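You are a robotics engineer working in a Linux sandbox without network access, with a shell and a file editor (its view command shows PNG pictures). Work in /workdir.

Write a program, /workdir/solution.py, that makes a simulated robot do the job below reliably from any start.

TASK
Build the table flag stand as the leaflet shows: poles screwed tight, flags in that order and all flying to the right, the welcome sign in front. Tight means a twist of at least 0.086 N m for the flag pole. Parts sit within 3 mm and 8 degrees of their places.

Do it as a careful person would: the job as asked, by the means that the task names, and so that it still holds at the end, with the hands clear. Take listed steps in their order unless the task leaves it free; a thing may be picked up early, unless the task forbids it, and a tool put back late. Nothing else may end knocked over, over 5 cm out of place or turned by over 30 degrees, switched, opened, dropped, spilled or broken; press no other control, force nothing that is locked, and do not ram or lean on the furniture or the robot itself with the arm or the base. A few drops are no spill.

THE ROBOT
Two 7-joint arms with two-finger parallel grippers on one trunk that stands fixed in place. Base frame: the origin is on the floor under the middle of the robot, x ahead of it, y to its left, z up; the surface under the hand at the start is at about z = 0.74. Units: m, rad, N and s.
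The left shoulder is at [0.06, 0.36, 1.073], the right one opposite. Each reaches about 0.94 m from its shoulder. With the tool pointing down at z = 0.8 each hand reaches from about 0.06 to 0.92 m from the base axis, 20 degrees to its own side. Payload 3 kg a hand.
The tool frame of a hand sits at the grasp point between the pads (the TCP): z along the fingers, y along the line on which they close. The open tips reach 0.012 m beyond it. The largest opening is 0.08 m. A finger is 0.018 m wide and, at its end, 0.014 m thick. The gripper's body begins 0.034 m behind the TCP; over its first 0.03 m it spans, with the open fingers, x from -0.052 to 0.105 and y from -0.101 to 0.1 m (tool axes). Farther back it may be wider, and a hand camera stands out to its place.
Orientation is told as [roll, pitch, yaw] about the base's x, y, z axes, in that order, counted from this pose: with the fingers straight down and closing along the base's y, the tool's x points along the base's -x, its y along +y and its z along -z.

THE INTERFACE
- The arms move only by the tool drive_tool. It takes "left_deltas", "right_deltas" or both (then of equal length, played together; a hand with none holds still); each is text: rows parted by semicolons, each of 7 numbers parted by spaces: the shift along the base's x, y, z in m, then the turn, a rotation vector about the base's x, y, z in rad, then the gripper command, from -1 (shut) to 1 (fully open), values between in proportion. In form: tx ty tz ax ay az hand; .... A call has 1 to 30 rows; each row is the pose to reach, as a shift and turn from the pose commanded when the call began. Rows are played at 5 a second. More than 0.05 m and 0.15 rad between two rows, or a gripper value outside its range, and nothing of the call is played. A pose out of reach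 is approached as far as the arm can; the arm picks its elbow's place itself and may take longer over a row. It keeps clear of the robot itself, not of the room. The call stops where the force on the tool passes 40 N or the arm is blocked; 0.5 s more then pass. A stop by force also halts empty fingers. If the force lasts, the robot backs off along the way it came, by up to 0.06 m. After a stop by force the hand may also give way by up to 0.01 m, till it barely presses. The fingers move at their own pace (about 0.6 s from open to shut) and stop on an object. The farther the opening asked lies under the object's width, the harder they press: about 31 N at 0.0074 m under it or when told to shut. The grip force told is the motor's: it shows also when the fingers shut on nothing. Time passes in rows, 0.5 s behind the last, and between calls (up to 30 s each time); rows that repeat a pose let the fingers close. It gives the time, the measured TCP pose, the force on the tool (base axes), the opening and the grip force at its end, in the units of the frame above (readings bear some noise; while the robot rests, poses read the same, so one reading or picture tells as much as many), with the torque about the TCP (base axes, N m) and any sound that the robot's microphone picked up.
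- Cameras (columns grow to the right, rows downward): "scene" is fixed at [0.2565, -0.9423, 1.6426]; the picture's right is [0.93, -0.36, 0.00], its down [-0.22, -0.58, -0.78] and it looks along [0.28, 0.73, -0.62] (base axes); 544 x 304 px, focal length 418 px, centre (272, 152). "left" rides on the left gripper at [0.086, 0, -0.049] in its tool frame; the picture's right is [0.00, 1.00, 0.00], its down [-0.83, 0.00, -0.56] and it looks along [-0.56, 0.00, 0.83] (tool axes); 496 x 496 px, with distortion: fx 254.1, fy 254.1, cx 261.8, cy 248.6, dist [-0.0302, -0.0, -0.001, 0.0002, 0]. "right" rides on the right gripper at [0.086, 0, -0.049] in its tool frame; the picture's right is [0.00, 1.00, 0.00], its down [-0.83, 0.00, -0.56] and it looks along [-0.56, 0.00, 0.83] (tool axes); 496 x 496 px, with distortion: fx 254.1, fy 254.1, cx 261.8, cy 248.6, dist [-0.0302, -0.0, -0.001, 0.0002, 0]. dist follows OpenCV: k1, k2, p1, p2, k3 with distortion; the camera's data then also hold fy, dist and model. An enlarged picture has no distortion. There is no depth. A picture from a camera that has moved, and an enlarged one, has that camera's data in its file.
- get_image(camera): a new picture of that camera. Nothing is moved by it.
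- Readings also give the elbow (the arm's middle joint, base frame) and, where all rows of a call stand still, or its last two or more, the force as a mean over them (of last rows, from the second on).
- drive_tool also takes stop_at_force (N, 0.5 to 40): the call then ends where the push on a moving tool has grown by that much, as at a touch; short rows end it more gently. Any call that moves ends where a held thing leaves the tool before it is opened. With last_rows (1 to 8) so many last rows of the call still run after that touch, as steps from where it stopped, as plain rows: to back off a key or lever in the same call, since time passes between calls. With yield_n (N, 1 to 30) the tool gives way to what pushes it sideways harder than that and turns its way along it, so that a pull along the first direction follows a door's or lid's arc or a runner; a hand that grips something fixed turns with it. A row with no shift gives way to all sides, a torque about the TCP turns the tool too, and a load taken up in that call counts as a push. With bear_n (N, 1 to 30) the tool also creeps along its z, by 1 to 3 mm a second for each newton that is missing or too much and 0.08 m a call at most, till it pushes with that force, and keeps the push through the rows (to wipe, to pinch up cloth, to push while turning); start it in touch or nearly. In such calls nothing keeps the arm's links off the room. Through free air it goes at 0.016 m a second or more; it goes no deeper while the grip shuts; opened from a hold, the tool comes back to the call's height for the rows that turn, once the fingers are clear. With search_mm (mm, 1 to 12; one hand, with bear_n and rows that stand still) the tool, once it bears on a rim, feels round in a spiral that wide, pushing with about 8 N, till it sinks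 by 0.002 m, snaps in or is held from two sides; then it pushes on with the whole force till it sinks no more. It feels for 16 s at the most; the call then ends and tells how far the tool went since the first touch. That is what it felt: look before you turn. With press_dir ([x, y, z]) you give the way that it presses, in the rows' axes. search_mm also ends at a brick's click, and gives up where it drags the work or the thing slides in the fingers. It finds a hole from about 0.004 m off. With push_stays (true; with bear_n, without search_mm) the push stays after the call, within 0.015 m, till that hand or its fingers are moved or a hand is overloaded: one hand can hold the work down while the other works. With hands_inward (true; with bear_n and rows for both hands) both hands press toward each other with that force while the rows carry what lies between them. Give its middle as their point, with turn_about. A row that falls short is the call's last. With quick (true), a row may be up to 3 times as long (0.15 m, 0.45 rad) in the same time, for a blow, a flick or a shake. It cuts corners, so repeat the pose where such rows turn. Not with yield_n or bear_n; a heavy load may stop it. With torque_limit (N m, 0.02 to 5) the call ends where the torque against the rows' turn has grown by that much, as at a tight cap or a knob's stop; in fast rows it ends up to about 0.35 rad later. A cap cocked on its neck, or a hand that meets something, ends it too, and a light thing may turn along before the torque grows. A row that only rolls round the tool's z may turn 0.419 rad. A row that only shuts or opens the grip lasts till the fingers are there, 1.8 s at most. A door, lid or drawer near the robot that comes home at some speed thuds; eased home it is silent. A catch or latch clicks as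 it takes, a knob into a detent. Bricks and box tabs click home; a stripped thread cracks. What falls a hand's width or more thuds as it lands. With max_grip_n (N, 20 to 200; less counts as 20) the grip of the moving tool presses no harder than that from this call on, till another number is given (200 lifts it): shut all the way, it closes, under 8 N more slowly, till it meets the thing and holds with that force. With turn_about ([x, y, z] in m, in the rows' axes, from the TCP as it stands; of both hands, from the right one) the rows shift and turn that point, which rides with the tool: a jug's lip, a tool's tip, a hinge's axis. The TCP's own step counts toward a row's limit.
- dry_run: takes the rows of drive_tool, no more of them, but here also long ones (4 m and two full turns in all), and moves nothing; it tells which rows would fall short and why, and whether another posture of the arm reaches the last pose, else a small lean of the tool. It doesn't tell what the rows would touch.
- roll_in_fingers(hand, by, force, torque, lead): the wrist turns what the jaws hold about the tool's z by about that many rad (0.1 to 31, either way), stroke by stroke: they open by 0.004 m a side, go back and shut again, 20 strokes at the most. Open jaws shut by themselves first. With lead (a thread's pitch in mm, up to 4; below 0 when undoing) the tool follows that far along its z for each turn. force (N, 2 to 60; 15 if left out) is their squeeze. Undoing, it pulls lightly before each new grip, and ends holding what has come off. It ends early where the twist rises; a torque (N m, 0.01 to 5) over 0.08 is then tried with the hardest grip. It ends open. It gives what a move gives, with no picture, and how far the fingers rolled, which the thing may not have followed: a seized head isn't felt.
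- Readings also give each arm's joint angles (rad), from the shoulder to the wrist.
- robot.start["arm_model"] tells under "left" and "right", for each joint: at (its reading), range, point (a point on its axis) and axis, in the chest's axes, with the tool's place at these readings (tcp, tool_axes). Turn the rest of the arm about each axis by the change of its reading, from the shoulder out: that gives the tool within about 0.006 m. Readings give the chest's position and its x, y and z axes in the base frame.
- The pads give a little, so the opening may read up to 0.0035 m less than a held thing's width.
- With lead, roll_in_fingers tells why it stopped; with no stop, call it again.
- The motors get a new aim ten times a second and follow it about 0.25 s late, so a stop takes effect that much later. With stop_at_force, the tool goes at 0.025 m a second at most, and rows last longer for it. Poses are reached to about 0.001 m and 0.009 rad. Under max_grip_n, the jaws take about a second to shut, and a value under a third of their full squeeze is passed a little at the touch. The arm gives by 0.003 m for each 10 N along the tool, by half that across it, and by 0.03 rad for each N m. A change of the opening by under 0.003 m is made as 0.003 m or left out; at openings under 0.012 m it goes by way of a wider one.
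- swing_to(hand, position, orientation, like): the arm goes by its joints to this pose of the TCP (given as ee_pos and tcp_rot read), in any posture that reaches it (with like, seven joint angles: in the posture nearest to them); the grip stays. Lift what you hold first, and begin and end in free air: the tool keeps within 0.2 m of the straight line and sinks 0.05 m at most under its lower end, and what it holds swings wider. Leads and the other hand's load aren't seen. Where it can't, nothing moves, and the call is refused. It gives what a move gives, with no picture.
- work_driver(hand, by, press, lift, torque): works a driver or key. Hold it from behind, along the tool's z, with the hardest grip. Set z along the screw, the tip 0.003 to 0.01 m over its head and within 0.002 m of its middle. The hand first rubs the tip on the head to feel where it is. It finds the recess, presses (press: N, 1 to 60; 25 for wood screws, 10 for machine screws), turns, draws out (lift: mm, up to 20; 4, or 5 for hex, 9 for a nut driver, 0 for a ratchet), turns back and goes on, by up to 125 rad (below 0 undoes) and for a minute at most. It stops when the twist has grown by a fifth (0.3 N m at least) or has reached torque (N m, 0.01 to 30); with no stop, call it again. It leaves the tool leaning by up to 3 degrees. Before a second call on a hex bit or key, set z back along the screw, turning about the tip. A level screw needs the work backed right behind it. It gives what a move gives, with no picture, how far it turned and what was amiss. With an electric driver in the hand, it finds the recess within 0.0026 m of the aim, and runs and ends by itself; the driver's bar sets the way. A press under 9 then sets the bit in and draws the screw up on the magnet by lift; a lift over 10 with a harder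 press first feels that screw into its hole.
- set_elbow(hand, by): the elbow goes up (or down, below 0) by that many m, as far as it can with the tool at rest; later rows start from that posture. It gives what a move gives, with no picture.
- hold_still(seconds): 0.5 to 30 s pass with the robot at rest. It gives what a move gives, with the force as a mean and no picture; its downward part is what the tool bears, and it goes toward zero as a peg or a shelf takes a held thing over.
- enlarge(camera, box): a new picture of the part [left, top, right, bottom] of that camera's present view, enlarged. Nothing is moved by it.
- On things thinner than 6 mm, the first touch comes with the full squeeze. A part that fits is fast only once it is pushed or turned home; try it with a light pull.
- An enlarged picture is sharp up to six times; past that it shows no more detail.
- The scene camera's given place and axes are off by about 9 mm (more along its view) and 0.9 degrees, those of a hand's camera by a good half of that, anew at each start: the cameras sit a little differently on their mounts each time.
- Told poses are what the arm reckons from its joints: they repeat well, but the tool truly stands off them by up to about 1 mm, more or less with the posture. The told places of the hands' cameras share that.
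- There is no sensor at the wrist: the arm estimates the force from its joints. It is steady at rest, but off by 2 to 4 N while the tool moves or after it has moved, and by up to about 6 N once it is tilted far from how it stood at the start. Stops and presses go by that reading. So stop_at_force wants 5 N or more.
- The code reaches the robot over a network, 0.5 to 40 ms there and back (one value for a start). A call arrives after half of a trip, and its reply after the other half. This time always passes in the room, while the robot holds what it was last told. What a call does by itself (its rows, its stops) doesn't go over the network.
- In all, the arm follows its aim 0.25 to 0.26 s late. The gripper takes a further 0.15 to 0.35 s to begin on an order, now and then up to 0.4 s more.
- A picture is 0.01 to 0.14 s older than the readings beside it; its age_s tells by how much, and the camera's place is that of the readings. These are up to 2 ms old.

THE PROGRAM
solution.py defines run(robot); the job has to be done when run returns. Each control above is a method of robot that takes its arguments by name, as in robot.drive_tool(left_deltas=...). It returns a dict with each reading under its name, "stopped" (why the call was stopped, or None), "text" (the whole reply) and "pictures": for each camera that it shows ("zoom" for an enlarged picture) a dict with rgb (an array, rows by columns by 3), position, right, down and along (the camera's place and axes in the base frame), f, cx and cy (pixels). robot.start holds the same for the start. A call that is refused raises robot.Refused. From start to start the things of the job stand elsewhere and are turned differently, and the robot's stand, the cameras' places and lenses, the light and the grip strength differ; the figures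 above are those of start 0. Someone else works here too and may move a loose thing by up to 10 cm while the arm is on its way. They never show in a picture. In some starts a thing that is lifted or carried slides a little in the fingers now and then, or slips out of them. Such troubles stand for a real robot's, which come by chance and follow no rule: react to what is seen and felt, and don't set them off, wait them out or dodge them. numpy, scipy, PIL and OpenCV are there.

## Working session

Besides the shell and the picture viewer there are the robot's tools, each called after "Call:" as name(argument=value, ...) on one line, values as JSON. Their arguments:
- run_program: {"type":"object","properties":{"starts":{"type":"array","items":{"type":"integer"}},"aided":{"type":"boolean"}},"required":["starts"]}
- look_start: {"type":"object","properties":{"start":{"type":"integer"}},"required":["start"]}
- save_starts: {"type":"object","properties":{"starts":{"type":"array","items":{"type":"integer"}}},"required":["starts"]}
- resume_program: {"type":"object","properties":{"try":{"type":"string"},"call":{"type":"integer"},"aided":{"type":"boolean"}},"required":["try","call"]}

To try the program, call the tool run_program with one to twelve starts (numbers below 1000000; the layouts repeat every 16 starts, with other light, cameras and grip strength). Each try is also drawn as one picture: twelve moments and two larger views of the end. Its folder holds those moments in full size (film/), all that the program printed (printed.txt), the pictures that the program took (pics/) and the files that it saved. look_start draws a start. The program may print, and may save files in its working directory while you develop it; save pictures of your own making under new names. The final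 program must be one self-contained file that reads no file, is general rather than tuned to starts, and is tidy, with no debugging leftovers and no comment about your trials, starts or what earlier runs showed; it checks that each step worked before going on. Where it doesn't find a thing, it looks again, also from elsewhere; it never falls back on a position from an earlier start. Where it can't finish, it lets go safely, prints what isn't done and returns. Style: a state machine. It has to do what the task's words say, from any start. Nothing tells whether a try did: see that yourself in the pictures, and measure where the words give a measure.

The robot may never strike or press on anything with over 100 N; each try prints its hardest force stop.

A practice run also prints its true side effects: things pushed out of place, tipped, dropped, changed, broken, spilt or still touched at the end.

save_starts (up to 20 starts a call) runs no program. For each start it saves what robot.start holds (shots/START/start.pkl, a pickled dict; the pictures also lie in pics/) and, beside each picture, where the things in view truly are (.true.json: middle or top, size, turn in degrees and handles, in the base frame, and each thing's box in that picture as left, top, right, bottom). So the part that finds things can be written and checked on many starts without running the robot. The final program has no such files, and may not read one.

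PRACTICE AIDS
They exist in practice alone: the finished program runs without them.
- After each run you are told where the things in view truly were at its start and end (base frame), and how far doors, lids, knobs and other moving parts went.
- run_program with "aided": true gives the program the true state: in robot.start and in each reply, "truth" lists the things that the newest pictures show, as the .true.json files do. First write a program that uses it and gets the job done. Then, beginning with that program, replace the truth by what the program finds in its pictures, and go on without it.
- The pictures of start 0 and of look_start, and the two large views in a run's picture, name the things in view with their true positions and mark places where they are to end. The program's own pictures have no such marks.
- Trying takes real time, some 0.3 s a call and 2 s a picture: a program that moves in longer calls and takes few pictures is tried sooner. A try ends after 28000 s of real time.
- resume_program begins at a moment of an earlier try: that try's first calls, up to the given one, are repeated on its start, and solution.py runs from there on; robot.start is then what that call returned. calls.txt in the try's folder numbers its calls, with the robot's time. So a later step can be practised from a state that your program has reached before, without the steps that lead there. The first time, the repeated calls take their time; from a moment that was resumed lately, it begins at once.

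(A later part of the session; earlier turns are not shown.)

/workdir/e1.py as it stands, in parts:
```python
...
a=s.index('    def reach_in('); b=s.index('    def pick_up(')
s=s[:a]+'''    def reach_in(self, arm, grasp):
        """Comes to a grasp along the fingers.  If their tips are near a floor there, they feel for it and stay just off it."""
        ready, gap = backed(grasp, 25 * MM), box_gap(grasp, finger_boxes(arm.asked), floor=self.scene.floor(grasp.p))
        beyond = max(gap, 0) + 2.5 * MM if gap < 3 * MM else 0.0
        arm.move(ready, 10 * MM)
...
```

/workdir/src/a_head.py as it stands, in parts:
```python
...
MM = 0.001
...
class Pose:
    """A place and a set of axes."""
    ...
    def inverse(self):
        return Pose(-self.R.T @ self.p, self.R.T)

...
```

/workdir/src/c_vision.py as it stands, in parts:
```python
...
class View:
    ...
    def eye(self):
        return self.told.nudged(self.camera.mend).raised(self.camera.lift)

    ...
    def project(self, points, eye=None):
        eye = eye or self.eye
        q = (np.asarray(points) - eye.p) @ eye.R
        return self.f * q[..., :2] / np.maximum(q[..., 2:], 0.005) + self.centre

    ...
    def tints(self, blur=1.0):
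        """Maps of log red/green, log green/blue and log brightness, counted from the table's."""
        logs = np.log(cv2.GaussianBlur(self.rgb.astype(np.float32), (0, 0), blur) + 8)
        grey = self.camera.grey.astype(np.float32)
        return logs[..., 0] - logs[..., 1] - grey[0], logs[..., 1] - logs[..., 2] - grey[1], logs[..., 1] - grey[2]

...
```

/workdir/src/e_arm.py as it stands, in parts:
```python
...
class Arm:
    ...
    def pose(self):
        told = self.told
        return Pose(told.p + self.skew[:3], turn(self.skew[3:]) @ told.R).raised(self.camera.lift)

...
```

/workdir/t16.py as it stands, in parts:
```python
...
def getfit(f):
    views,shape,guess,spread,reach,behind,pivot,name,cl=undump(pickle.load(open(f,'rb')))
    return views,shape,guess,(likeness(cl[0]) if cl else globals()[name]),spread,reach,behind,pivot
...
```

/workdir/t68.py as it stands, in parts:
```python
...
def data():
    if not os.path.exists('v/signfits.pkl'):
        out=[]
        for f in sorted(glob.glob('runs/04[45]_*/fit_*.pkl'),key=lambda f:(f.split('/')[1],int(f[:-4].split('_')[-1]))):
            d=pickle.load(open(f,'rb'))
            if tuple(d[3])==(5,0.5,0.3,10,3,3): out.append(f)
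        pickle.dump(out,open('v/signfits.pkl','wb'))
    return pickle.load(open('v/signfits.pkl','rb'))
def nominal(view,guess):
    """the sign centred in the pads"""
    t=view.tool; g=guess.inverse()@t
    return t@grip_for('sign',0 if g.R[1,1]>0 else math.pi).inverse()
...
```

```bash
cd /workdir; cat src/k_job.py; cat o_log.py o_r.py lg.sh
```

```text
# ------------------------------------------------------------------ the job

class State(enum.Enum):
    """The states of the job; each value names the method of Job that does the state's step."""
    SURVEY = "survey"
    LAY_OUT = "lay_out"
    CALIBRATE = "calibrate"
    SEARCH = "search"
    CHOOSE = "choose"
    SWING = "swing_flag"
    TAKE = "take_part"
    PICK_UP = "pick_part_up"
    PUSH = "push_part"
    HAND_OVER = "hand_part_over"
    PUT_DOWN = "put_part_down"
    LAY_DOWN = "lay_part_down"
    FIT = "fit_part"
    TIGHTEN = "tighten"
    REVISIT = "revisit"
    CHECK = "check"
    MEND = "mend"
    RECOVER = "recover"
    FINISH = "finish"
    END = None


PATIENCE = 12       # so many setbacks in a row are borne
MOST_STEPS = 400

# How much too high (mm) a part may look on its seat.  What does not yield to mending is an error of the measurement.
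SEAT_MARGINS = {"rosette": 2.5, "pole": 2.5, "flag": 4.0, "finial": 2.5, "sign": 6.0}


class Job(Worker):
    """The state machine.  Each state's method does its step and returns the next state."""

    def __init__(self, robot):
        super().__init__(robot)
        self.state = State.SURVEY
        self.views = []         # the pictures of the last survey
        self.plan = NO_PLAN
        self.laid_out = False   # whether the scene has been laid out with calibrated cameras
        self.setbacks = 0       # since a part was last found to sit as it should
        self.inspected = False  # whether the flags have been looked at again, after everything else

    def run(self):
        for count in itertools.count():
            if self.state is State.END:
                return
            if self.setbacks > PATIENCE or count > MOST_STEPS:
                self.state = State.FINISH
            self.state = self.step()

    def step(self):
        try:
            return getattr(self, self.state.value)()
        except (Trouble, self.robot.Refused) as trouble:
            print(f"{self.state.name}: {trouble}")
            self.setbacks += 1
            return State.RECOVER

    # -------- the states

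    def survey(self):
        self.photograph()
        if not self.laid_out:
            return State.LAY_OUT
        for fixture in self.scene.loose(*FIXTURES):
            if pose := self.masked_survey().moved(fixture):
                self.scene.move_fixture(fixture, pose)
        return State.CHOOSE if self.load else State.SEARCH

    def lay_out(self):
        self.find_fixtures()
        self.find_small_parts()
        self.find_clutter()
        self.laid_out = all(arm.camera.calibrated for arm in self.arms)
        return State.CHOOSE if self.laid_out else State.CALIBRATE

    def calibrate(self):
        for arm in self.arms:
            if not arm.camera.calibrated:
                self.calibrate_arm(arm)
        return State.LAY_OUT

    def search(self):
        for part in self.scene.loose(*STEPS):
            if part.doubts:
                self.search_for(part)
        self.find_clutter()
        return State.CHOOSE

    def choose(self):
        """Picks the next thing to do, in the leaflet's order."""
        scene = self.scene
        if self.load:
            return self.choose_for_load()
        if scene.step is None:
            if self.inspected:
                return State.FINISH
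            self.inspected = True
            for flag in scene.mounted("flag"):
                flag.done = False
        for part in scene.mounted(scene.step):
            if not part.done:
                self.plan = Plan(0.0, None, part)
                return State.REVISIT if part.kind != "pole" or part.spun > THREAD_TURN / 2 else State.MEND
        rescue = cheapest(map(self.planner.rescue, scene.fallen()), NO_PLAN)
        self.plan = rescue
        if rescue.cost > 3 * EASY:
            self.plan = self.choose_push(2)
        if self.plan.cost == math.inf:
            self.plan = self.choose_part(scene.step)
        if self.plan.cost == math.inf:
            self.plan = rescue if rescue.cost < math.inf else self.choose_push(6)
        if self.plan.cost == math.inf:
            for part in scene.at_hand(scene.step):
                part.doubts = 1
            raise Trouble(f"no {scene.step} can be brought to its post")
        plan = self.plan
        return State.PUSH if plan.end else State.PICK_UP if plan.width else State.SWING if plan.swing else State.TAKE

    def choose_push(self, most):
        return cheapest((self.planner.push(part) for part in self.scene.fallen() if part.pushes < most), NO_PLAN)

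    def choose_part(self, kind):
        scene, planner = self.scene, self.planner
        if kind == "pole" and not scene.mounted(kind) and (plan := planner.fetch(planner.hemmed_in())).cost < math.inf:
            return plan
        for post in scene.empty_posts(kind)[::-1]:
            plan = planner.next_move([part for part in scene.at_hand(kind) if post in scene.posts_for(part)], post)
            if plan.cost < math.inf:
                return plan
        return NO_PLAN

    def choose_for_load(self):
        if self.fumbles > 3:
            return State.LAY_DOWN
        if not stands(self.grip):
            return State.HAND_OVER
        return State.PUT_DOWN if self.plan.post is None or self.fumbles > 1 else State.FIT

    def swing_flag(self):
        self.swing(self.plan.thing, self.plan.swing)
        return State.CHOOSE

    def take_part(self):
        self.take(self.plan.arm, self.plan.thing, self.plan.grasp)
        return State.PUT_DOWN if self.plan.post is None else State.FIT

    def pick_part_up(self):
        self.pick_up(self.plan.arm, self.plan.thing, self.plan.grasp, self.plan.width)
        return State.CHOOSE

    def push_part(self):
        self.push(self.plan.arm, self.plan.thing, self.plan.grasp, self.plan.end)
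        return State.SURVEY

    def hand_part_over(self):
        self.hand_over()
        self.plan = Plan(0.0, self.holder, self.load, None, self.planner.post_for(self.holder, self.load, self.grip))
        return State.CHOOSE

    def put_part_down(self):
        self.put_down()
        return State.CHOOSE

    def lay_part_down(self):
        self.lay_down()
        return State.SURVEY

    def fit_part(self):
        post = self.plan.post
        if self.load.kind == "sign":
            self.slot_in(post)
        else:
            self.drive_home(self.thread_on(post), post)
        return State.CHECK

    def tighten(self):
        self.wrench(self.plan.thing)
        self.plan.thing.done, self.setbacks = True, 0
        return State.CHOOSE

    def revisit(self):
        part = self.plan.thing
        arm, pose = self.planner.viewpoint(part)
        self.plan, arm.asked = self.plan._replace(arm=arm), WIDE[part.kind]
        self.travel(arm, pose)
        return State.CHECK

    def check(self):
        part = self.plan.thing
        high, turned = self.check_seat(self.plan.arm, part)
        if high > (SEAT_MARGINS[part.kind] + part.mends / 2) * MM or abs(turned) > math.radians(4):
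            self.setbacks += 1
            return State.MEND
        if part.kind == "pole":
            return State.TIGHTEN
        part.done, self.setbacks = True, 0
        return State.CHOOSE

    def mend(self):
        part = self.plan.thing
        arm, grasp = self.planner.regrasp(part)
        self.plan, part.mends = Plan(0.0, arm, part, grasp, part.post), part.mends + 1
        self.reseat(arm, part, grasp)
        return State.CHECK

    def recover(self):
        """Gets clear of what went wrong, so that the table can be looked at anew."""
        if self.aim:
            arm, pose = self.aim
            arm.shunned.append(pose)
            self.aim = None
        if self.load:
            self.fumbles += 1
            self.check_hold()
        for arm in sorted(self.arms, key=lambda it: it.loaded):
            self.back_off(arm)
        for part in self.scene.fallen():
            part.doubts += part is not self.load
        for part in self.scene.things:
            if part.kind in STEPS and not part.done and part.doubts > 1:
                part.post = None
        misplaced = any(thing.doubts and thing.post is not None for thing in self.scene.things)
        return State.CHOOSE if self.load and not misplaced else State.SURVEY

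    def finish(self):
        """Lets go of whatever is held, takes the hands away and tells what is not done."""
        for action in [self.lay_down, self.let_down] + [functools.partial(self.park, arm) for arm in self.arms]:
            try:
                if self.load or action not in (self.lay_down, self.let_down):
                    action()
            except (Trouble, self.robot.Refused) as trouble:
                print(f"FINISH: {trouble}")
        undone = [f"{kind} ({count})" for kind in STEPS
                  if (count := len(self.scene.empty_posts(kind)) + sum(not part.done for part in self.scene.mounted(kind)))]
        print("Not done: " + ", ".join(undone) if undone else "The flag stand is built.")
        return State.END

    # -------- finding things

    def photograph(self):
        """Takes pictures of the whole table; after a setback it takes them from other places."""
        shift = 0.04 * math.sin(2.0 * self.setbacks)
        self.views = []
        for arm, ys in zip(self.arms, ((0.40, 0.16), (-0.35, -0.08))):
            self.make_way(arm)
            views = []
            for x, y in ((0.42, ys[0]), (0.66, ys[0]), (0.66, ys[1]), (0.42, ys[1])):
                self.aloft(arm, x + shift, y - abs(shift))
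                views.append(arm.picture([42, 0, 482, 440]))
                if arm is self.holder:
                    views[-1].carried = [self.load_pose(piece) for piece in self.load.shape]
            arm.camera.grey = table_tint(views)
            self.views += views

    def photograph_place(self, place, radius):
        """Takes enlarged pictures of a place from all round it."""
        arm = min(self.arms, key=lambda it: flat_distance(it.shoulder, place))
        self.make_way(arm)
        views = []
        for side in np.radians([-95, -35, 35, 95]):
            yaw = arm.azimuth(place) + side
            x, y, _ = place - 0.14 * yawed(yaw)[:, 0]
            self.aloft(arm, max(x, 0.3), min(y, self.scene.wall[0, 1] - 0.16), yaw)
            views.append(arm.look(place, radius))
        return views

    def find_fixtures(self):
        """Lays out the scene from scratch: the base, the block with the poles, and the rack with the flags and the sign."""
        survey = Survey(self.views)
        base, (block, poles), flags = survey.base(), survey.block(), survey.flags()
        if base is None or block is None or len(poles) < len(POSTS) or len(flags) < len(POSTS):
            raise Trouble("the base, the poles and the flags are not all to be seen")
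        things = [Thing("base", base), Thing("block", block), Thing("rack", flags["green"])]
        things += [Thing("stud", Pose(base(STUD_PLACES[post])), post=post) for post in POSTS]
        things += [Thing("pole", Pose(place)) for place in poles]
        things += [Thing("flag", pose, colour) for colour, pose in flags.items()]
        things += [Thing("peg", Pose(pose.p)) for pose in flags.values()]
        self.scene.things = things + [Thing("sign", flags["green"] @ Pose(SIGN_IN_RACK))]

    def known_pieces(self):
        """The pieces of the parts whose places are known."""
        return [piece for part in self.scene.things for piece in part.pieces
                if part.kind in STEPS + ("stud",) and part is not self.load and (part.done or not part.doubts)]

    def masked_survey(self):
        """The survey, less the known parts, which could be taken for others."""
        survey = Survey(self.views)
        survey.hide(self.known_pieces())
        return survey

    def find_small_parts(self):
        """Adds the rosettes and the finials to the scene; those that don't show are left to a later search."""
        scene = self.scene
        for kind, places in zip(("rosette", "finial"), self.masked_survey().loose_parts(scene.loose(*FIXTURES))):
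            scene.things += [Thing(kind, Pose(place)) for place in places]
            for _ in POSTS[len(places):]:
                scene.things.append(Thing(kind, Pose(at_height(scene.find("base").pose.p, TABLE))))
                scene.things[-1].doubts = 1

    def find_clutter(self):
        survey = self.masked_survey()
        self.scene.wall = survey.wall()
        self.scene.clutter = survey.clutter([piece for thing in self.scene.things for piece in thing.pieces])

    def search_for(self, part):
        """Looks closely at the places where the survey shows a lost part's colour."""
        for place in sightings(self.masked_survey(), part, self.scene.clutter):
            pose = locate(self.photograph_place(place, SEARCH_RADIUS[part.kind]), part, place, self.known_pieces())
            if pose:
                part.pose, part.doubts = pose, 0
                part.pose, part.post = self.scene.grounded(part), self.scene.post_under(part)
                return

    def calibration_poses(self, arm, place):
        """Free poses that look at a place, in groups that share the arm's posture."""
        middle, points = arm.twisted(place, np.zeros(3), 0.3 * math.sin(2.0 * self.setbacks)).yaw, self.scene.points()
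        groups = [[Pose(at_height(place, TABLE + height), tool_frame(middle + yaw)) for yaw in yaws]
                  for height, yaws in ((0.28, (0, -1.5, 1.5)), (0.12, (1.5, 0, -1.5)))]
        for shift, roll in ((0.05, 0), (-0.05, 0), (0, 0.4), (0, -0.4)):
            groups.append([Pose(place, tool_frame(middle, 0, roll)) @ Pose([0, shift, -0.135])])
        return [[pose for pose in poses if effort(arm, [pose], Arm.OPEN, points) < math.inf] for poses in groups]

    def calibrate_arm(self, arm):
        """Finds the true place of an arm's camera by looking at one small part from many sides."""
        scene = self.scene

        def awkwardness(part):
            poses = sum(self.calibration_poses(arm, part.pose.p), [])
            if len(poses) < FEWEST_SIGHTS:
                return math.inf
            return (effort(arm, poses, Arm.OPEN, scene.points()) + flat_distance(part.pose.p, (0.58, 0.12 * arm.side))
                    - 2 * len(poses) + 1.2 * (part.kind == "rosette"))      # a rosette's flank mirrors the table

        part = min(scene.at_hand("rosette", "finial"), key=awkwardness, default=None)
        if part is None or awkwardness(part) == math.inf:
            raise Trouble(f"the {arm.name} camera has nothing to be calibrated by")
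        groups = self.calibration_poses(arm, part.pose.p)
        views = []
        for poses in groups:
            views.append([])
            for pose in poses:
                self.travel(arm, pose)
                views[-1].append(arm.look(part.pose.p + 0.01 * UP, 0.038))
        screens = [piece for other in scene.loose(*ROUND) if other is not part for piece in other.pieces]
        if not calibrate(arm.camera, views, part.shape, part.pose.p, screens):
            self.aim = arm, sum(groups, [])[0]
            raise Trouble(f"the pictures of the {arm.name} camera do not agree")


def run(robot):
    Job(robot).run()
import pickle,time,os,traceback
np.set_printoptions(precision=2,suppress=True,linewidth=220)
class Logged:
    def __init__(s,robot,n=0): s._r=robot; s.n=n; s.start=robot.start; s.Refused=robot.Refused; s.last=robot.start
    def __getattr__(s,k):
        f=getattr(s._r,k)
        def g(**kw):
            s.n+=1; o=f(**kw)
            if k not in('enlarge','get_image','dry_run'):
                s.last=o
                h=kw.get('hand') or ('left' if 'left_deltas' in kw else 'right'); ex={a:b for a,b in kw.items() if 'deltas' not in a and a not in('hand','position','orientation','like')}
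                rows=kw.get(h+'_deltas','').split(';')
                if VERB or ex or o['stopped']:
                    print('  #%d %s %s n%d %s p%s F%s T%s op%.1f g%.0f %s'%(s.n,k[:5],h[0],len(rows),ex or '',np.round(np.array(o[h+'_ee_pos'])*1000,1).tolist(),o[h+'_contact_force'],o[h+'_wrist_torque'],o[h+'_opening']*1000,o[h+'_grasp_force'],(o['stopped'] or '')[:60]),
                          {a:b for a,b in o.items() if not a.startswith(('left','right','chest','stopped')) and a not in('text','stopped','clock','pictures','truth')} or '')
            return o
        return g
VERB=False; LOG=[None]; FITS=[]
_fit=fit
def fit(views,shape,guess,feature,spread,reach,behind=(),pivot=ORIGIN):
    p,q=_fit(views,shape,guess,feature,spread,reach,behind,pivot)
    if spread[0]!=30 and shape is not SIGN_EDGE:
        d=guess.inverse()@p; n=LOG[0].n; v=views[-1]; name='fit_%03d_%d'%(n,len(FITS)); FITS.append(name)
        print('  %s q%.2f d%s r%s'%(name,q,d.p*1000,np.round(turn_of(d.R)*1000)))
        im=v.rgb[...,::-1].copy(); m=cv2.dilate(v.cover(v.hand_pieces()+list(behind)),np.ones((7,7),np.uint8))
        P,_=outline(v,[p(x) for x in shape],m,5.0)
        for x in v.project(P): cv2.circle(im,tuple(np.round(x).astype(int)),1,(255,0,255),-1)
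        im=im[::-1,::-1].copy(); cv2.putText(im,'%s %.2f'%(name[4:],q),(5,22),0,0.7,(255,255,255),2); cv2.imwrite(name+'.jpg',im)
        pickle.dump(dump((views,shape,guess,spread,reach,list(behind),pivot,getattr(feature,'__name__',''),[c.cell_contents for c in feature.__closure__ or ()])),open(name+'.pkl','wb'))
    return p,q
def dump(o,memo=None):
    memo={} if memo is None else memo
    if type(o) in(list,tuple): return type(o)(dump(x,memo) for x in o)
    if isinstance(o,dict): return {k:dump(v,memo) for k,v in o.items() if k not in('pictures','truth') }
    if isinstance(o,Logged): return {'@':'robot'}
    if isinstance(o,State): return {'@':'State','v':o.name}
    if isinstance(o,Plan): return {'@':'Plan','v':[dump(x,memo) for x in o]}
    if type(o).__name__ in globals() and type(o) is globals()[type(o).__name__] and hasattr(o,'__dict__') and not isinstance(o,Rotation):
        if id(o) not in memo:
            memo[id(o)]=d={'@':type(o).__name__}; d.update({k:dump(v,memo) for k,v in o.__dict__.items() if k!='views'})
        return memo[id(o)]
    return o
def undump(o,robot=None,memo=None):
    memo={} if memo is None else memo
    if isinstance(o,(list,tuple)): return type(o)(undump(x,robot,memo) for x in o)
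    if isinstance(o,dict):
        if o.get('@')=='robot': return robot
        if o.get('@')=='State': return State[o['v']]
        if o.get('@')=='Plan': return Plan(*undump(o['v'],robot,memo))
        if '@' in o:
            if id(o) not in memo:
                c=globals()[o['@']]; memo[id(o)]=x=c.__new__(c); x.__dict__.update({k:undump(v,robot,memo) for k,v in o.items() if k!='@'})
            return memo[id(o)]
        return {k:undump(v,robot,memo) for k,v in o.items()}
    return o
def checkpoint(job,name=''):
    print('== checkpoint',job.robot.n,name); pickle.dump(dump(job),open('job_%03d.pkl'%job.robot.n,'wb'))
def begin(robot):
    if 'RESUME' in globals():
        def far(x):
            rp=max((a['reply'] for a in pickle.loads(x[1])['arms']),key=lambda q:q['clock'])
            return sum(np.abs(np.subtract(rp[h+'_ee_pos'],robot.start[h+'_ee_pos'])).sum() for h in HANDS)+1e-4*abs(rp['clock']-robot.start['clock'])
        n,b=min(RESUME,key=far); print('resume',n)
        r=LOG[0]=Logged(robot,n); job=undump(pickle.loads(b),r); job.views=[]
        for a in job.arms: a.reply=robot.start
        for t in job.scene.things: t.__dict__={**Thing('pole',None).__dict__,**t.__dict__}
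        return job
    LOG[0]=Logged(robot); return Job(LOG[0])
def snap(arm,name,pts,margin):
    v=arm.look(pts,margin); cv2.imwrite('snap_%03d_%s.jpg'%(LOG[0].n,name),v.rgb[::-1,::-1,::-1]); return v
STOP=lambda job,e: False
def truth(job,tag):
    o=job.robot._r.get_image(camera='scene'); job.robot.n+=1; T=list(o.get('truth') or [])
    for t in T:
        if t.get('tilt',0)>2: print('   T',t['name'],t['centre'],t.get('yaw'),t.get('tilt'))
def beliefs(job):
    for t in job.scene.things:
        if t.kind not in('stud','peg') and (t.doubts or not t.standing): print('   B',t.kind,t.colour or '',t.post,np.round(t.points.mean(0),3).tolist(),round(math.degrees(t.pose.yaw)),'lean',round(math.degrees(t.pose.lean)),'doubts %d'%t.doubts if t.doubts else '')
SUM=[]
_cs=Worker.check_seat
def check_seat(s,arm,part):
    h,t=_cs(s,arm,part); print('check',part.kind,part.post,round(h*1000,1),round(math.degrees(t),1)); return h,t
Worker.check_seat=check_seat
_ca=Job.calibrate_arm
def calibrate_arm(s,arm): _ca(s,arm); print('cal',arm.name,arm.camera.mend*1000,round(arm.camera.lift*1000,2))
Job.calibrate_arm=calibrate_arm
_lo=locate
def locate(views,thing,place,known):
    p=_lo(views,thing,place,known); n=LOG[0].n
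    pickle.dump(dump((views,thing,place,known)),open('loc_%03d.pkl'%n,'wb')); print('  locate',n,thing.kind,place,p and (p.p,round(math.degrees(p.lean))))
    return p
def save(s): pickle.dump(dump(s),open('job_%03d.pkl'%s.robot.n,'wb'))
def step(s):
    st=s.state; p=s.plan; t0=time.process_time()
    if st not in(State.SEARCH,State.LAY_OUT,State.CHECK) and (st is State.CHOOSE or not os.path.exists('job_%03d.pkl'%s.robot.n)): save(s)
    info=()
    if p.thing and st in(State.TAKE,State.SWING,State.PICK_UP,State.PUSH):
        g=p.thing.pose.inverse()@p.grasp
        info=(p.thing.colour or p.thing.kind,p.post,p.arm.name,'%.1f'%p.cost,g.p*1000,'tilt %.0f'%math.degrees(p.grasp.lean),p.width and 'w%.0f'%(p.width*1000) or '',p.end.p-p.grasp.p if p.end else '')
    print('== %d %s t%.0f w%.0f'%(s.robot.n,st.name,s.robot.last['clock'],time.time()-T0),*info)
    if st in(State.MEND,State.PICK_UP,State.PUSH,State.HAND_OVER,State.LAY_DOWN): SUM.append('%d %s'%(s.robot.n,st.name))
    try:
        nx=getattr(s,st.value)()
        if st is State.SURVEY: pickle.dump(dump((s.views,s.scene)),open('survey_%03d.pkl'%s.robot.n,'wb'))
        if st is State.SEARCH: beliefs(s)
    except (Trouble,s.robot.Refused) as e:
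        where=[f.name for f in traceback.extract_tb(e.__traceback__)][2:]
        print('!! %d %s: %s'%(s.robot.n,st.name,e),where); SUM.append('%d!%s %s: %s'%(s.robot.n,st.name,p.thing and p.thing.kind,'slip' if 'slipped' in str(e) else str(e)[:50]))
        print('   text:',[l for l in s.robot.last['text'].split('\n') if not l.startswith(('left_','right_','chest','clock'))],[s.robot.last[h+'_joint angles'] for h in HANDS])
        s.setbacks+=1
        if st is State.LAY_OUT: pickle.dump(dump((s.views,s.scene)),open('survey_%03d.pkl'%s.robot.n,'wb'))
        if STOP(s,e): s.state=State.RECOVER; save(s); return State.END
        return State.RECOVER
    if time.process_time()-t0>15: print('   cpu %.0f'%(time.process_time()-t0))
    return nx
Job.step=step
def main(job): job.run()
def run(robot):
    global T0; T0=time.time()
    job=begin(robot)
    try: main(job)
    except Exception: print(traceback.format_exc()); SUM.append('CRASH '+traceback.format_exc()[-300:])
    print('\n'*1+' '*2500); print('SUM',job.robot.n,sum(t.done for t in job.scene.things),'w%.0f'%(time.time()-T0),'; '.join(SUM))
#!/bin/bash
# lg.sh run from to [width]
awk -v a=$2 -v b=$3 '/^(==|!!) [0-9]+/{n=$2} n>=a&&n<=b' runs/$1/printed.txt | grep -v '^ *$' | grep -v "^SUM\|^== .* \(RECOVER\|CHOOSE\|SURVEY\|SEARCH\)" | sed -e "s/{'stop_at_force': \([0-9]*\)}/sf\1/; s/ T\[[^]]*\]//; s/stopped in row \([0-9]*\) ([a-z]* hand): the/stop\1/; s/{'stops so far[^}]*}//" | cut -c1-${4:-170}
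```

```bash
cd /workdir; cat t68.py t16.py t40.py t54.py t56.py; timeout 500 python t69.py | tr '|' '\n' | head -80 | paste - - - - 
```

```text
from t40 import *
import os
def data():
    if not os.path.exists('v/signfits.pkl'):
        out=[]
        for f in sorted(glob.glob('runs/04[45]_*/fit_*.pkl'),key=lambda f:(f.split('/')[1],int(f[:-4].split('_')[-1]))):
            d=pickle.load(open(f,'rb'))
            if tuple(d[3])==(5,0.5,0.3,10,3,3): out.append(f)
        pickle.dump(out,open('v/signfits.pkl','wb'))
    return pickle.load(open('v/signfits.pkl','rb'))
def nominal(view,guess):
    """the sign centred in the pads"""
    t=view.tool; g=guess.inverse()@t
    return t@grip_for('sign',0 if g.R[1,1]>0 else math.pi).inverse()
def strip(view,pose,half=9):
    """the picture straightened along the sign's near end: top face from x=35 on, then down the end face and beyond"""
    s=np.sign(pose.inverse()(view.eye.p)[0])
    a,b=view.project(pose(MM*np.array([(s*40,0,36),(s*70,0,0)])))
    d=unit(b-a); n=np.array([-d[1],d[0]])
    u,v=np.meshgrid(np.linspace(-22,22,66),np.linspace(0,np.linalg.norm(b-a),330))
    px=np.float32(a+v[...,None]*d+u[...,None]*n)
    im=cv2.remap(view.rgb[...,::-1].copy(),px,None,cv2.INTER_CUBIC)
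    def mark(p,col,side):
        for c in view.project(p(MM*np.array([(s*60,0,36),(s*60,0,0)]))):
            y=int(round((c-a)@d/np.linalg.norm(b-a)*329)); x=33+(c-a)@n*1.5; cv2.line(im,(int(x+side*14),y),(int(x+side*26),y),col,1)
    return im,mark
if __name__=='__main__':
    F=data(); print(len(F)); ims=[]
    for f in F:
        a=getfit(f); v=a[0][0]; p0=nominal(v,a[2]); p,q=fit(*a)
        im,mark=strip(v,p0); mark(p,(255,0,255),1); mark(p0,(0,255,0),-1)
        cv2.putText(im,f.split('/')[1][-2:]+' '+f.split('_')[-2],(1,10),0,0.4,(0,255,255)); ims.append(im)
    grid(ims,24,flip=False)
from dev import *
exec(open('o_log.py').read().split('_fit=fit')[0]); exec('def dump'+open('o_log.py').read().split('def dump')[1].split('def checkpoint')[0])
def getfit(f):
    views,shape,guess,spread,reach,behind,pivot,name,cl=undump(pickle.load(open(f,'rb')))
    return views,shape,guess,(likeness(cl[0]) if cl else globals()[name]),spread,reach,behind,pivot
if __name__=='__main__':
  ims=[]
  for f in sorted(glob.glob('runs/02[12]_start4/fit_*.pkl')):
    a=list(getfit(f))
    if tuple(a[4])!=(2,0.3,2,30,30,0): continue
    o=[]
    for sp in ((2,0.3,2,30,30,0),(0.4,0.3,3,15,15,0),(0.2,0.2,3,8,8,0)):
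        a[4]=sp; p,q=fit(*a); d=a[2].inverse()@p; o.append('q%.2f %s'%(q,d([0,0,0.0228])*1000-(0,0,22.8)))
    print(f[-14:],*o,sep='   ')
    ims.append(cv2.imread(f[:-3]+'jpg'))
  grid(ims,5,flip=False,sc=0.75)
from t16 import *
class R: start={}; Refused=KeyError
def job(f):
    j=undump(pickle.load(open(f,'rb')),R)
    for t in j.scene.things: t.__dict__={**Thing('pole',None).__dict__,**t.__dict__}
    return j
def show(sc,arms,kinds=None,always=False):
    P=Planner(sc,arms)
    for t in sc.fallen():
        if kinds and t.kind not in kinds: continue
        t0=time.time(); p=P.rescue(t); t1=time.time()
        print(t.kind,t.colour or '',t.points.mean(0),'lean %.0f'%math.degrees(t.pose.lean),'cost %.1f %.1fs'%(p.cost,t1-t0),end=' ')
        if p.arm: g=t.pose.inverse()@p.grasp; print(p.arm.name,g.p*1000,g.R[:,2],'w%.0f'%(p.width*1000),'tilt %.0f'%math.degrees(p.grasp.lean),stands(g),end=' ')
        if p.cost>6 or always:
            d=P.push(t); print('| push %.1f %.1fs'%(d.cost,time.time()-t1),*((d.arm.name,d.grasp.p*1000,(d.end.p-d.grasp.p)*1000,'tilt %.0f'%math.degrees(d.grasp.lean)) if d.arm else ()),end='')
        print()
if __name__=='__main__':
    for f in ('040_start1/job_132','040_start5/job_131','040_start5/job_236','040_start7/job_231'):
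        j=job('runs/%s.pkl'%f); print(f,end=' '); show(j.scene,j.arms)
    arms=[Arm(R,h) for h in HANDS]
    for s,sc in undump(pickle.load(open('v/fallen.pkl','rb'))):
        if s in(0,5,14): print(s); show(sc,arms,('flag','sign'))
from t50 import *
def why(arm,poses,opening,points):
    o=[]
    for pose in poses:
        near = points[np.linalg.norm(points - pose.p, axis=1) < 0.2]
        o.append((box_gap(pose, finger_boxes(opening), near),box_gap(pose, BODY_BOXES, near),link_gap(arm, pose, points[points[:, 2] > TABLE + 0.05]),arm.slack(pose),-arm.slack(pose),-abs(arm.twist(pose)[1]),-abs(arm.wrung(pose))))
    m=np.min(o,0); return 'fing %.0f body %.0f link %.0f slack %.0f..%.0f twist %.1f wrung %.1f'%(*(m[:4]*1000),-m[4]*1000,-m[5],-m[6])
if __name__=='__main__':
  j=job('runs/044_start30/job_530.pkl'); sc=j.scene; pole=j.plan.thing
  point, points = pole.pose.p + (SHOULDER_HEIGHT - 12 * MM) * UP, sc.points(pole)
  for arm in j.arms:
    for side in np.radians(np.arange(-120, 121, 15)):
      stroke = [Pose(point, tool_frame(arm.azimuth(point) + side - angle, -1.1)) for angle in np.arange(0, 0.41, 0.05)]
      poses=stroke[::4] + column(arm, withdrawn(stroke[0], 0.06))
      print(arm.name,round(math.degrees(side)),'%.1f'%effort(arm,poses,30*MM,points),why(arm,poses,30*MM,points))
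  for t in sc.things:
    if t.kind not in('stud','peg'): print(t.kind,t.colour,t.post,t.pose.p,round(math.degrees(t.pose.yaw)))
from t50 import *
def scenes():
    if not os.path.exists('v/scenes16.pkl'):
        out={}
        for s in range(16):
            fs=sorted(glob.glob('runs/044_start%d/job_0[6-9]?.pkl'%(s+16)))+sorted(glob.glob('runs/040_start%d/job_0[6-9]?.pkl'%s))+sorted(glob.glob('runs/036_start%d/job_0[6-9]?.pkl'%s))
            js=[j for j in map(job,fs) if all(a.camera.calibrated for a in j.arms) and not j.load]
            if js: out[s]=js[0].scene; continue
            C,log,views=load(s); j=Job(R); j.views=views
            for a in j.arms: a.camera=C[a.name]
            j.find_fixtures(); j.find_small_parts(); j.find_clutter(); out[s]=j.scene
        pickle.dump(dump(out),open('v/scenes16.pkl','wb'))
    return undump(pickle.load(open('v/scenes16.pkl','rb')))
if __name__=='__main__':
    for s,sc in scenes().items():
        b=sc.find('base').pose; print(s,b.p,round(math.degrees(b.yaw)),'rack',sc.find('rack').pose.p,round(math.degrees(sc.find('rack').pose.yaw)),'block',sc.find('block').pose.p)
17 649 x1.0 z0.8 s1.73 old0.5 	 17 657 x1.2 z0.8 s1.63 old0.2 	 18 726 x-0.0 z0.8 s1.78 old-0.4 	 18 732 x-0.1 z0.5 s1.56 old-0.5 
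 20 774 x-0.4 z1.0 s1.76 old-0.1 	 20 778 x0.4 z-0.5 s1.57 old-0.1 	 22 979 x-0.3 z0.0 s1.75 old-0.2 	 22 985 x-0.3 z0.0 s1.74 old-0.2 
 24 639 x0.1 z0.5 s1.46 old0.6 	 24 647 x0.1 z-0.5 s1.73 old0.5 	 28 725 x-0.1 z-1.8 s1.75 old-1.1 	 28 729 x-0.1 z-1.8 s1.69 old-0.7 
 32 959 x-0.1 z-0.5 s1.77 old-0.1 	 32 966 x-0.1 z-0.5 s1.55 old0.2 	 32 974 x-0.1 z-0.5 s1.76 old-0.2 	 32 979 x0.2 z-0.2 s1.81 old-0.3 
 33 825 x0.2 z0.7 s1.70 old0.0 	 33 833 x0.1 z0.8 s1.48 old0.7 	 33 840 x0.2 z0.7 s1.71 old-0.1 	 33 844 x0.4 z1.0 s1.53 old-0.4 
 35 613 x-0.2 z0.8 s1.64 old0.3 	 35 618 x0.2 z-0.0 s1.84 old0.4 	 37 727 x1.1 z-0.2 s1.58 old0.8 	 37 734 x1.1 z-0.3 s1.61 old1.6 
 37 738 x1.1 z-0.3 s1.79 old0.9 	 37 742 x0.8 z-0.5 s1.71 old1.9 	 37 747 x1.1 z-0.3 s1.79 old0.9 	 37 757 x1.1 z-0.3 s1.80 old1.0 
 37 765 x1.2 z-0.3 s1.79 old0.9 	 39 655 x-3.1 z1.2 s1.69 old-0.1 	 39 662 x-3.2 z1.0 s1.70 old0.8 	 39 771 x-0.7 z-0.0 s1.82 old-0.4 
 39 779 x-0.7 z-0.0 s1.61 old-0.2 	 41 691 x-0.2 z0.5 s1.82 old-0.2 	 41 695 x-0.4 z0.3 s1.75 old-0.1 	 44 658 x-0.1 z-0.5 s1.78 old-4.0 
 44 666 x0.1 z-0.8 s1.55 old-5.7 	 44 674 x-0.2 z-0.2 s1.62 old-4.4 	 44 681 x-0.1 z-0.5 s1.70 old-6.4 	 44 685 x-0.0 z-0.5 s1.47 old-7.0 
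 44 691 x-0.1 z-0.5 s1.57 old-8.9 	 44 695 x0.0 z-0.5 s1.50 old-11.4 	 44 703 x-0.1 z-0.5 s1.64 old-9.2 	 44 728 x0.5 z-0.2 s1.74 old-2.9 
 44 732 x0.4 z0.0 s1.47 old-5.8 	 44 737 x0.4 z-0.0 s1.44 old-8.6 	 44 744 x0.5 z-3.5 s1.56 old-5.3 	 44 752 x0.7 z-3.8 s1.56 old-6.3 
 44 758 x0.4 z-3.2 s1.41 old-9.6 	 44 763 x0.4 z-3.2 s1.56 old-7.2 	 44 771 x1.8 z-7.0 s1.28 old-10.4 	 44 803 x-0.3 z-0.8 s1.74 old-2.4 
 44 811 x-0.4 z-0.5 s1.42 old-5.3 	 44 819 x-0.1 z-1.0 s1.39 old-7.7 	 44 826 x-0.3 z-0.7 s1.60 old-6.7 	 44 830 x-0.2 z-0.8 s1.50 old-6.7 
 44 835 x-0.2 z-0.8 s1.42 old-9.3 	 44 841 x-0.4 z-0.5 s1.45 old-11.6 	 44 849 x-0.4 z-0.5 s1.54 old-14.0 	 44 916 x0.7 z-0.2 s1.76 old0.3 
 44 920 x0.9 z-0.0 s1.81 old0.1 	 45 735 x-0.1 z0.3 s1.77 old-0.6 	 45 742 x-0.1 z0.3 s1.76 old-0.8 	 46 562 x4.7 z0.8 s1.33 old5.3 
 46 566 x5.6 z-0.8 s1.24 old5.6 	 47 631 x0.6 z-0.3 s1.77 old0.4 	 47 639 x0.6 z-0.3 s1.61 old1.4 	 
```

```bash
cd /workdir; cp -r src src_bak6; cat > t70.py <<'E'
from t68 import *
def edge_on_sign(view, pose, top=36):
    near = math.copysign(60, pose.inverse()(view.eye.p)[0])
    slope = np.dstack([cv2.Sobel(tint, -1, 0, 1) for tint in view.tints()]) / 8
    x, z = np.meshgrid(np.arange(-8, 8, 0.1), np.arange(-10, 2, 0.25))
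    score = -0.02 * np.abs(z) - 0.01 * np.abs(x)
    for corner, weight in (((near, 0, top), 1.0), ((near, 0, 0), 0.6), ((-near, 0, 36), 0.6)):
        steps = [cv2.remap(slope, np.float32(view.project(pose(MM * (corner + np.dstack([x, 0 * x + y, z]))))), None, cv2.INTER_CUBIC) for y in (-0.7, 0, 0.7)]
        step = np.linalg.norm(np.mean(steps, 0), axis=2)
        score += weight * step / (step + 0.05)
    best = score.argmax()
    return x.flat[best], z.flat[best], score.max()
A=[getfit(f) for f in data()]
for top in (36.3,36,35.6,35.3):
    r=np.array([edge_on_sign(a[0][0],nominal(a[0][0],a[2]),top) for a in A])
    print(top,np.median(r,0),np.median(np.abs(r-np.median(r,0)),0),r[:,2].mean(),r[:,2].min())
# with no sign: shift the pose sideways
r=np.array([edge_on_sign(a[0][0],nominal(a[0][0],a[2])@Pose([0,0.012,0]),35.6) for a in A]); print(np.sort(r[:,2]).round(2))
E
python t70.py
```

```text
36.3 [ 0.1  -0.25  1.63] [0.5  0.25 0.11] 1.6031001333981307 1.2402450579106812
36 [-0.   -0.25  1.64] [0.4  0.25 0.11] 1.6324229360729903 1.2386014559268956
35.6 [ 0.1  -0.25  1.67] [0.3  0.25 0.1 ] 1.6466916326862664 1.1822081942558293
35.3 [ 0.1  -0.25  1.64] [0.4  0.25 0.1 ] 1.6340752481271084 1.161478151917458
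[0.8  0.81 0.84 0.86 0.86 0.87 0.88 0.88 0.89 0.9  0.91 0.92 0.92 0.92 0.92 0.94 0.94 0.94 0.95 0.96 0.97 0.99 1.   1.   1.   1.01 1.01 1.01 1.01 1.02 1.02 1.02 1.02 1.04 1.04 1.05 1.05 1.06 1.07 1.07 1.08 1.08 1.09
 1.09 1.09 1.11 1.11 1.12 1.12 1.12 1.13 1.13 1.13 1.14 1.14 1.14 1.16 1.17 1.2  1.2  1.2  1.21 1.23 1.23 1.24 1.25 1.26]
```

```bash
cd /workdir; grep -h "roll_" runs/04[45]_*/printed.txt | sed -e 's/.* g[0-9]* //; s/[0-9.]\+/N/g' | sort | uniq -c | sort -rn | head; grep -n "too hard" -B3 -A25 runs/045_start37/printed.txt | cut -c1-260 | head -70
```

```text
     99  {'fingers rolled': N, 'strokes': N}
     81 the twist at the wrist rose to the torque asked for {'fingers rolled': N, 'strokes': N}
      1 it turns too hard, or the strokes slip, at about N N m {'fingers rolled': N, 'strokes': N}
144-  fit_390_53 q0.98 d[ 0.54 -0.04 -0.  ] r[0. 0. 0.]
145-  #393 drive l n8 {'stop_at_force': 7} p[562.1, 353.9, 951.9] F[-3.3, 1.6, 1.8] T[-0.23, -0.46, 0.28] op5.6 g24 stopped in row 8 (left hand): the force on the tool changed  
146-  #394 roll_ l n1 {'by': 31, 'force': 30, 'torque': 0.1, 'lead': 1.0} p[560.7, 353.5, 949.6] F[-1.7, 1.2, 1.0] T[0.06, -0.44, 0.23] op12.6 g0  {'fingers rolled': 17.977, 'strokes': 7}
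147:  #395 roll_ l n1 {'by': 31, 'force': 30, 'torque': 0.1, 'lead': 1.0} p[561.5, 353.7, 948.6] F[0.2, 1.5, 0.5] T[0.12, -0.06, 0.12] op12.6 g0 it turns too hard, or the strokes slip, at about 0.09 N m {'fingers rolled': 7.243, 'strokes': 5}
148:!! 395 FIT: the pole could not be spun (it turns too hard, or the strokes slip, at about 0.09 N m) ['drive_home', 'spin']
149:   text: ['fingers rolled: 7.243', 'strokes: 5', 'stopped: it turns too hard, or the strokes slip, at about 0.09 N m'] [[-0.038, 0.04, 0.051, 2.368, 0.003, 0.733, -1.627], [-0.663, -0.541, -0.007, 2.475, -0.009, 1.208, -0.667]]
150-== 395 RECOVER t1095 w1616
151-== 396 SURVEY t1098 w1618
152-== 422 SEARCH t1128 w1648
153-== 422 CHOOSE t1128 w1649
154-== 422 REVISIT t1128 w1649
155-== 427 CHECK t1142 w1656
156-  fit_430_54 q0.96 d[-0.36  0.01 -0.01] r[ 1.  0. -0.]
157-check pole 0 -0.0 0.0
158-== 430 TIGHTEN t1144 w1660
159-  fit_435_55 q0.93 d[ 0.22 -0.42 -0.22] r[-2.  1.  0.]
160-== 445 CHOOSE t1173 w1688
161-== 445 TAKE t1173 w1688 green 3 right 2.2 [ 0.  0. 47.] tilt 0  
162-  fit_451_56 q1.00 d[4.8  2.68 0.01] r[-2.  0. -3.]
163-  #453 drive r n8 {'stop_at_force': 9} p[690.4, 51.1, 806.4] F[-1.8, -0.9, 0.8] T[0.06, -0.16, 0.16] op24.4 g0  
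164-  fit_458_57 q0.88 d[0.06 0.42 0.05] r[ 8. -4.  6.]
165-== 458 FIT t1196 w1709
166-  fit_461_58 q0.90 d[-0.    0.2  -0.03] r[5. 3. 1.]
167-  fit_461_59 q0.95 d[-0.85  0.54  0.  ] r[ 0. -0. -0.]
168-  #467 drive r n8 {'stop_at_force': 7} p[511.2, 56.3, 1009.1] F[-4.1, -0.2, 1.5] T[-0.09, -0.01, 0.2] op11.1 g25  
169-  #468 drive r n17 {'stop_at_force': 8} p[510.9, 56.6, 944.6] F[-6.4, -1.9, 3.5] T[0.05, -0.35, 0.23] op11.1 g25  
170-== 470 CHECK t1215 w1738
171-  fit_473_60 q0.91 d[ 0.49 -1.43  0.68] r[ 3. 14.  1.]
172-  fit_473_61 q0.31 d[ 1.23 -1.06  2.63] r[ 12.  -2. 111.]
173-  fit_473_62 q0.27 d[ 0.38 -1.62 -0.13] r[  1.  12. -11.]
174-  fit_473_63 q0.25 d[ 1.   -1.24  0.42] r[-4. 13. 19.]
--
379-The flag stand is built.
380-
381-                                                                                                                                                                                                                                                                
382:SUM 794 17 w2332 395!FIT pole: the pole could not be spun (it turns too hard, or ; 750!FIT sign: the sign does not find the slot
```

```bash
cd /workdir; grep -h "^SUM" runs/04[45]_*/printed.txt | cut -c1-600; ls runs/045_start32 | head -8; cat runs/045_start32/*.txt | grep -i "sign" | tail -5 | cut -c1-400
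```

```text
SUM 1279 9 w3314 163!TAKE finial: a finial is not where it was expected; 204 PUSH; 255 PUSH; 312 PICK_UP; 326 HAND_OVER; 351!PUT_DOWN finial: slip; 647!FIT flag: slip; 754!SWING flag: a flag is not where it was expected; 831!PUT_DOWN flag: the right arm did not arrive (stopped in row 2 (ri; 837!PUT_DOWN flag: the right arm did not arrive (it fell short); 843!PUT_DOWN flag: the right arm did not arrive (it fell short); 851!PUT_DOWN flag: the right arm did not arrive (it fell short); 853 LAY_DOWN; 913!CHOOSE flag: no flag can be brought to its post; 965!CHOOSE None: no flag can be brought to its
SUM 709 17 w2036 524!CHECK finial: a finial is not where it was expected; 662 MEND; 662!MEND sign: no arm can take hold of the sign
SUM 895 17 w2363 558 MEND; 569!CHECK finial: a finial is not where it was expected; 651!CHECK finial: a finial is not where it was expected; 743 MEND; 752 MEND; 757!MEND flag: the fingers missed the flag; 790!CHECK flag: a flag is not where it was expected
SUM 789 0 w1378 53!CALIBRATE None: the pictures of the left camera do not agree; 105!CALIBRATE None: the pictures of the left camera do not agree; 167!CALIBRATE None: the pictures of the left camera do not agree; 229!CALIBRATE None: the pictures of the left camera do not agree; 291!CALIBRATE None: the pictures of the left camera do not agree; 353!CALIBRATE None: the pictures of the left camera do not agree; 415!CALIBRATE None: the pictures of the left camera do not agree; 477!CALIBRATE None: the pictures of the left camera do not agree; 539!CALIBRATE None: the pictures of the left camera do no
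SUM 803 17 w2356 162!TAKE rosette: a rosette is not where it was expected; 501!FIT flag: the flag sticks on its post; 515 MEND; 656 MEND; 695 MEND
SUM 718 12 w2109 84!TAKE rosette: a rosette is not where it was expected; 582 MEND; 593 MEND; 605 MEND; 616 MEND; 627 MEND; 638 MEND; 649 MEND; 660 MEND; 671 MEND; 682 MEND; 693 MEND; 705 MEND
SUM 1002 17 w2900 181!PUT_DOWN finial: slip; 255!TAKE pole: slip; 304!TAKE pole: the fingers missed the pole; 353!TAKE pole: the fingers missed the pole; 402!TAKE pole: the fingers missed the pole; 840!CHECK finial: a finial is not where it was expected
SUM 1722 11 w3567 181!PUT_DOWN finial: slip; 297!TIGHTEN pole: the left arm did not arrive (it fell short); 614!SWING flag: a flag is not where it was expected; 759!SWING flag: no arm can swing a flag round; 840!SWING flag: no arm can swing a flag round; 920!SWING flag: no arm can swing a flag round; 1000!SWING flag: no arm can swing a flag round; 1080!SWING flag: no arm can swing a flag round; 1160!SWING flag: no arm can swing a flag round; 1240!SWING flag: no arm can swing a flag round; 1320!SWING flag: no arm can swing a flag round; 1400!SWING flag: no arm can swing a flag round; 1480!SWING
SUM 672 17 w2069 433 MEND
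SUM 784 13 w2492 323 MEND; 377 MEND; 601 MEND; 642 MEND; 653 MEND; 664 MEND; 675 MEND; 686 MEND; 697 MEND; 712 MEND; 725 MEND; 736 MEND; 748 MEND; 759 MEND; 770 MEND
SUM 823 17 w2331 136!FIT rosette: slip; 440 MEND; 479!TAKE flag: the fingers met something on their way down; 735 MEND; 735!MEND sign: no arm can take hold of the sign; 780!CHECK flag: a flag is not where it was expected
SUM 1061 7 w2503 84!TAKE rosette: a rosette is not where it was expected; 137!FIT rosette: slip; 230!FIT rosette: slip; 293 MEND; 541!TIGHTEN pole: the tightening stroke was cut short (stopped in ro; 581!TIGHTEN pole: there is no room to tighten a pole; 617!TIGHTEN pole: there is no room to tighten a pole; 653!TIGHTEN pole: there is no room to tighten a pole; 700!TIGHTEN pole: the tightening stroke was cut short (stopped in ro; 740!TIGHTEN pole: there is no room to tighten a pole; 786!TIGHTEN pole: the tightening stroke was cut short (stopped in ro; 834!TIGHTEN pole: the tightening stroke was 
SUM 1010 17 w2746 154!FIT rosette: slip; 271!PUT_DOWN finial: slip; 608!SWING flag: a flag is not where it was expected; 858!TAKE sign: slip; 901 PICK_UP; 916 HAND_OVER
SUM 871 17 w2580 147!FIT rosette: slip; 488!FIT flag: slip; 531 PICK_UP; 545 HAND_OVER; 681!TAKE finial: a finial is not where it was expected
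SUM 651 17 w2093 
SUM 794 17 w2332 395!FIT pole: the pole could not be spun (it turns too hard, or ; 750!FIT sign: the sign does not find the slot
SUM 804 17 w2366 655!FIT sign: a sign is not where it was expected; 662!FIT sign: a sign is not where it was expected; 675!PUT_DOWN sign: a sign is not where it was expected; 718 PICK_UP; 730 HAND_OVER
SUM 724 17 w2243 
SUM 501 3 w900 152!TAKE rosette: a rosette is not where it was expected; 193!CHOOSE rosette: no rosette can be brought to its post; 219!CHOOSE None: no rosette can be brought to its post; 247!CHOOSE None: no rosette can be brought to its post; 275!CHOOSE None: no rosette can be brought to its post; 303!CHOOSE None: no rosette can be brought to its post; 331!CHOOSE None: no rosette can be brought to its post; 359!CHOOSE None: no rosette can be brought to its post; 387!CHOOSE None: no rosette can be brought to its post; 415!CHOOSE None: no rosette can be brought to its post; 443!CHOOSE None: no 
SUM 865 3 w1534 87!TAKE rosette: the fingers missed the rosette; 165!TAKE rosette: the fingers missed the rosette; 269!TAKE rosette: the fingers missed the rosette; 319!TAKE rosette: slip; 369!TAKE rosette: the fingers missed the rosette; 418!TAKE rosette: the fingers missed the rosette; 470!TAKE rosette: the fingers missed the rosette; 519!TAKE rosette: the fingers missed the rosette; 568!TAKE rosette: the fingers missed the rosette; 618!TAKE rosette: the fingers missed the rosette; 667!TAKE rosette: the fingers missed the rosette; 716!TAKE rosette: the fingers missed the rosette; 765!TAKE ro
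SUM 949 17 w2550 470!PUT_DOWN flag: slip; 674!FIT sign: a sign is not where it was expected; 703!FIT sign: a sign is not where it was expected; 737!FIT sign: a sign is not where it was expected; 777!FIT sign: the sign does not find the slot; 819!FIT sign: a sign is not where it was expected; 855!FIT sign: the sign does not find the slot; 860!PUT_DOWN sign: slip
SUM 769 17 w2157 644!PUT_DOWN sign: a sign is not where it was expected; 687 PICK_UP; 700 HAND_OVER
SUM 595 17 w2009 
SUM 672 17 w2125 521!TAKE finial: the finial has shifted in the fingers
calls.txt
film
film.png
fit_080_0.jpg
fit_080_0.pkl
fit_085_1.jpg
fit_085_1.pkl
fit_087_2.jpg
   B sign  None [0.329, 0.002, 0.742] -85 lean 88 
== 901 PICK_UP t1933 w2523 sign None right 2.3 [  0.03 -10.5   18.  ] tilt 2 w36 
== 942 TAKE t2026 w2611 sign 4 right 1.4 [ 0. -0. 35.] tilt 0  
check sign 4 -2.5 -0.1
SUM 1010 17 w2746 154!FIT rosette: slip; 271!PUT_DOWN finial: slip; 608!SWING flag: a flag is not where it was expected; 858!TAKE sign: slip; 901 PICK_UP; 916 HAND_OVER
```

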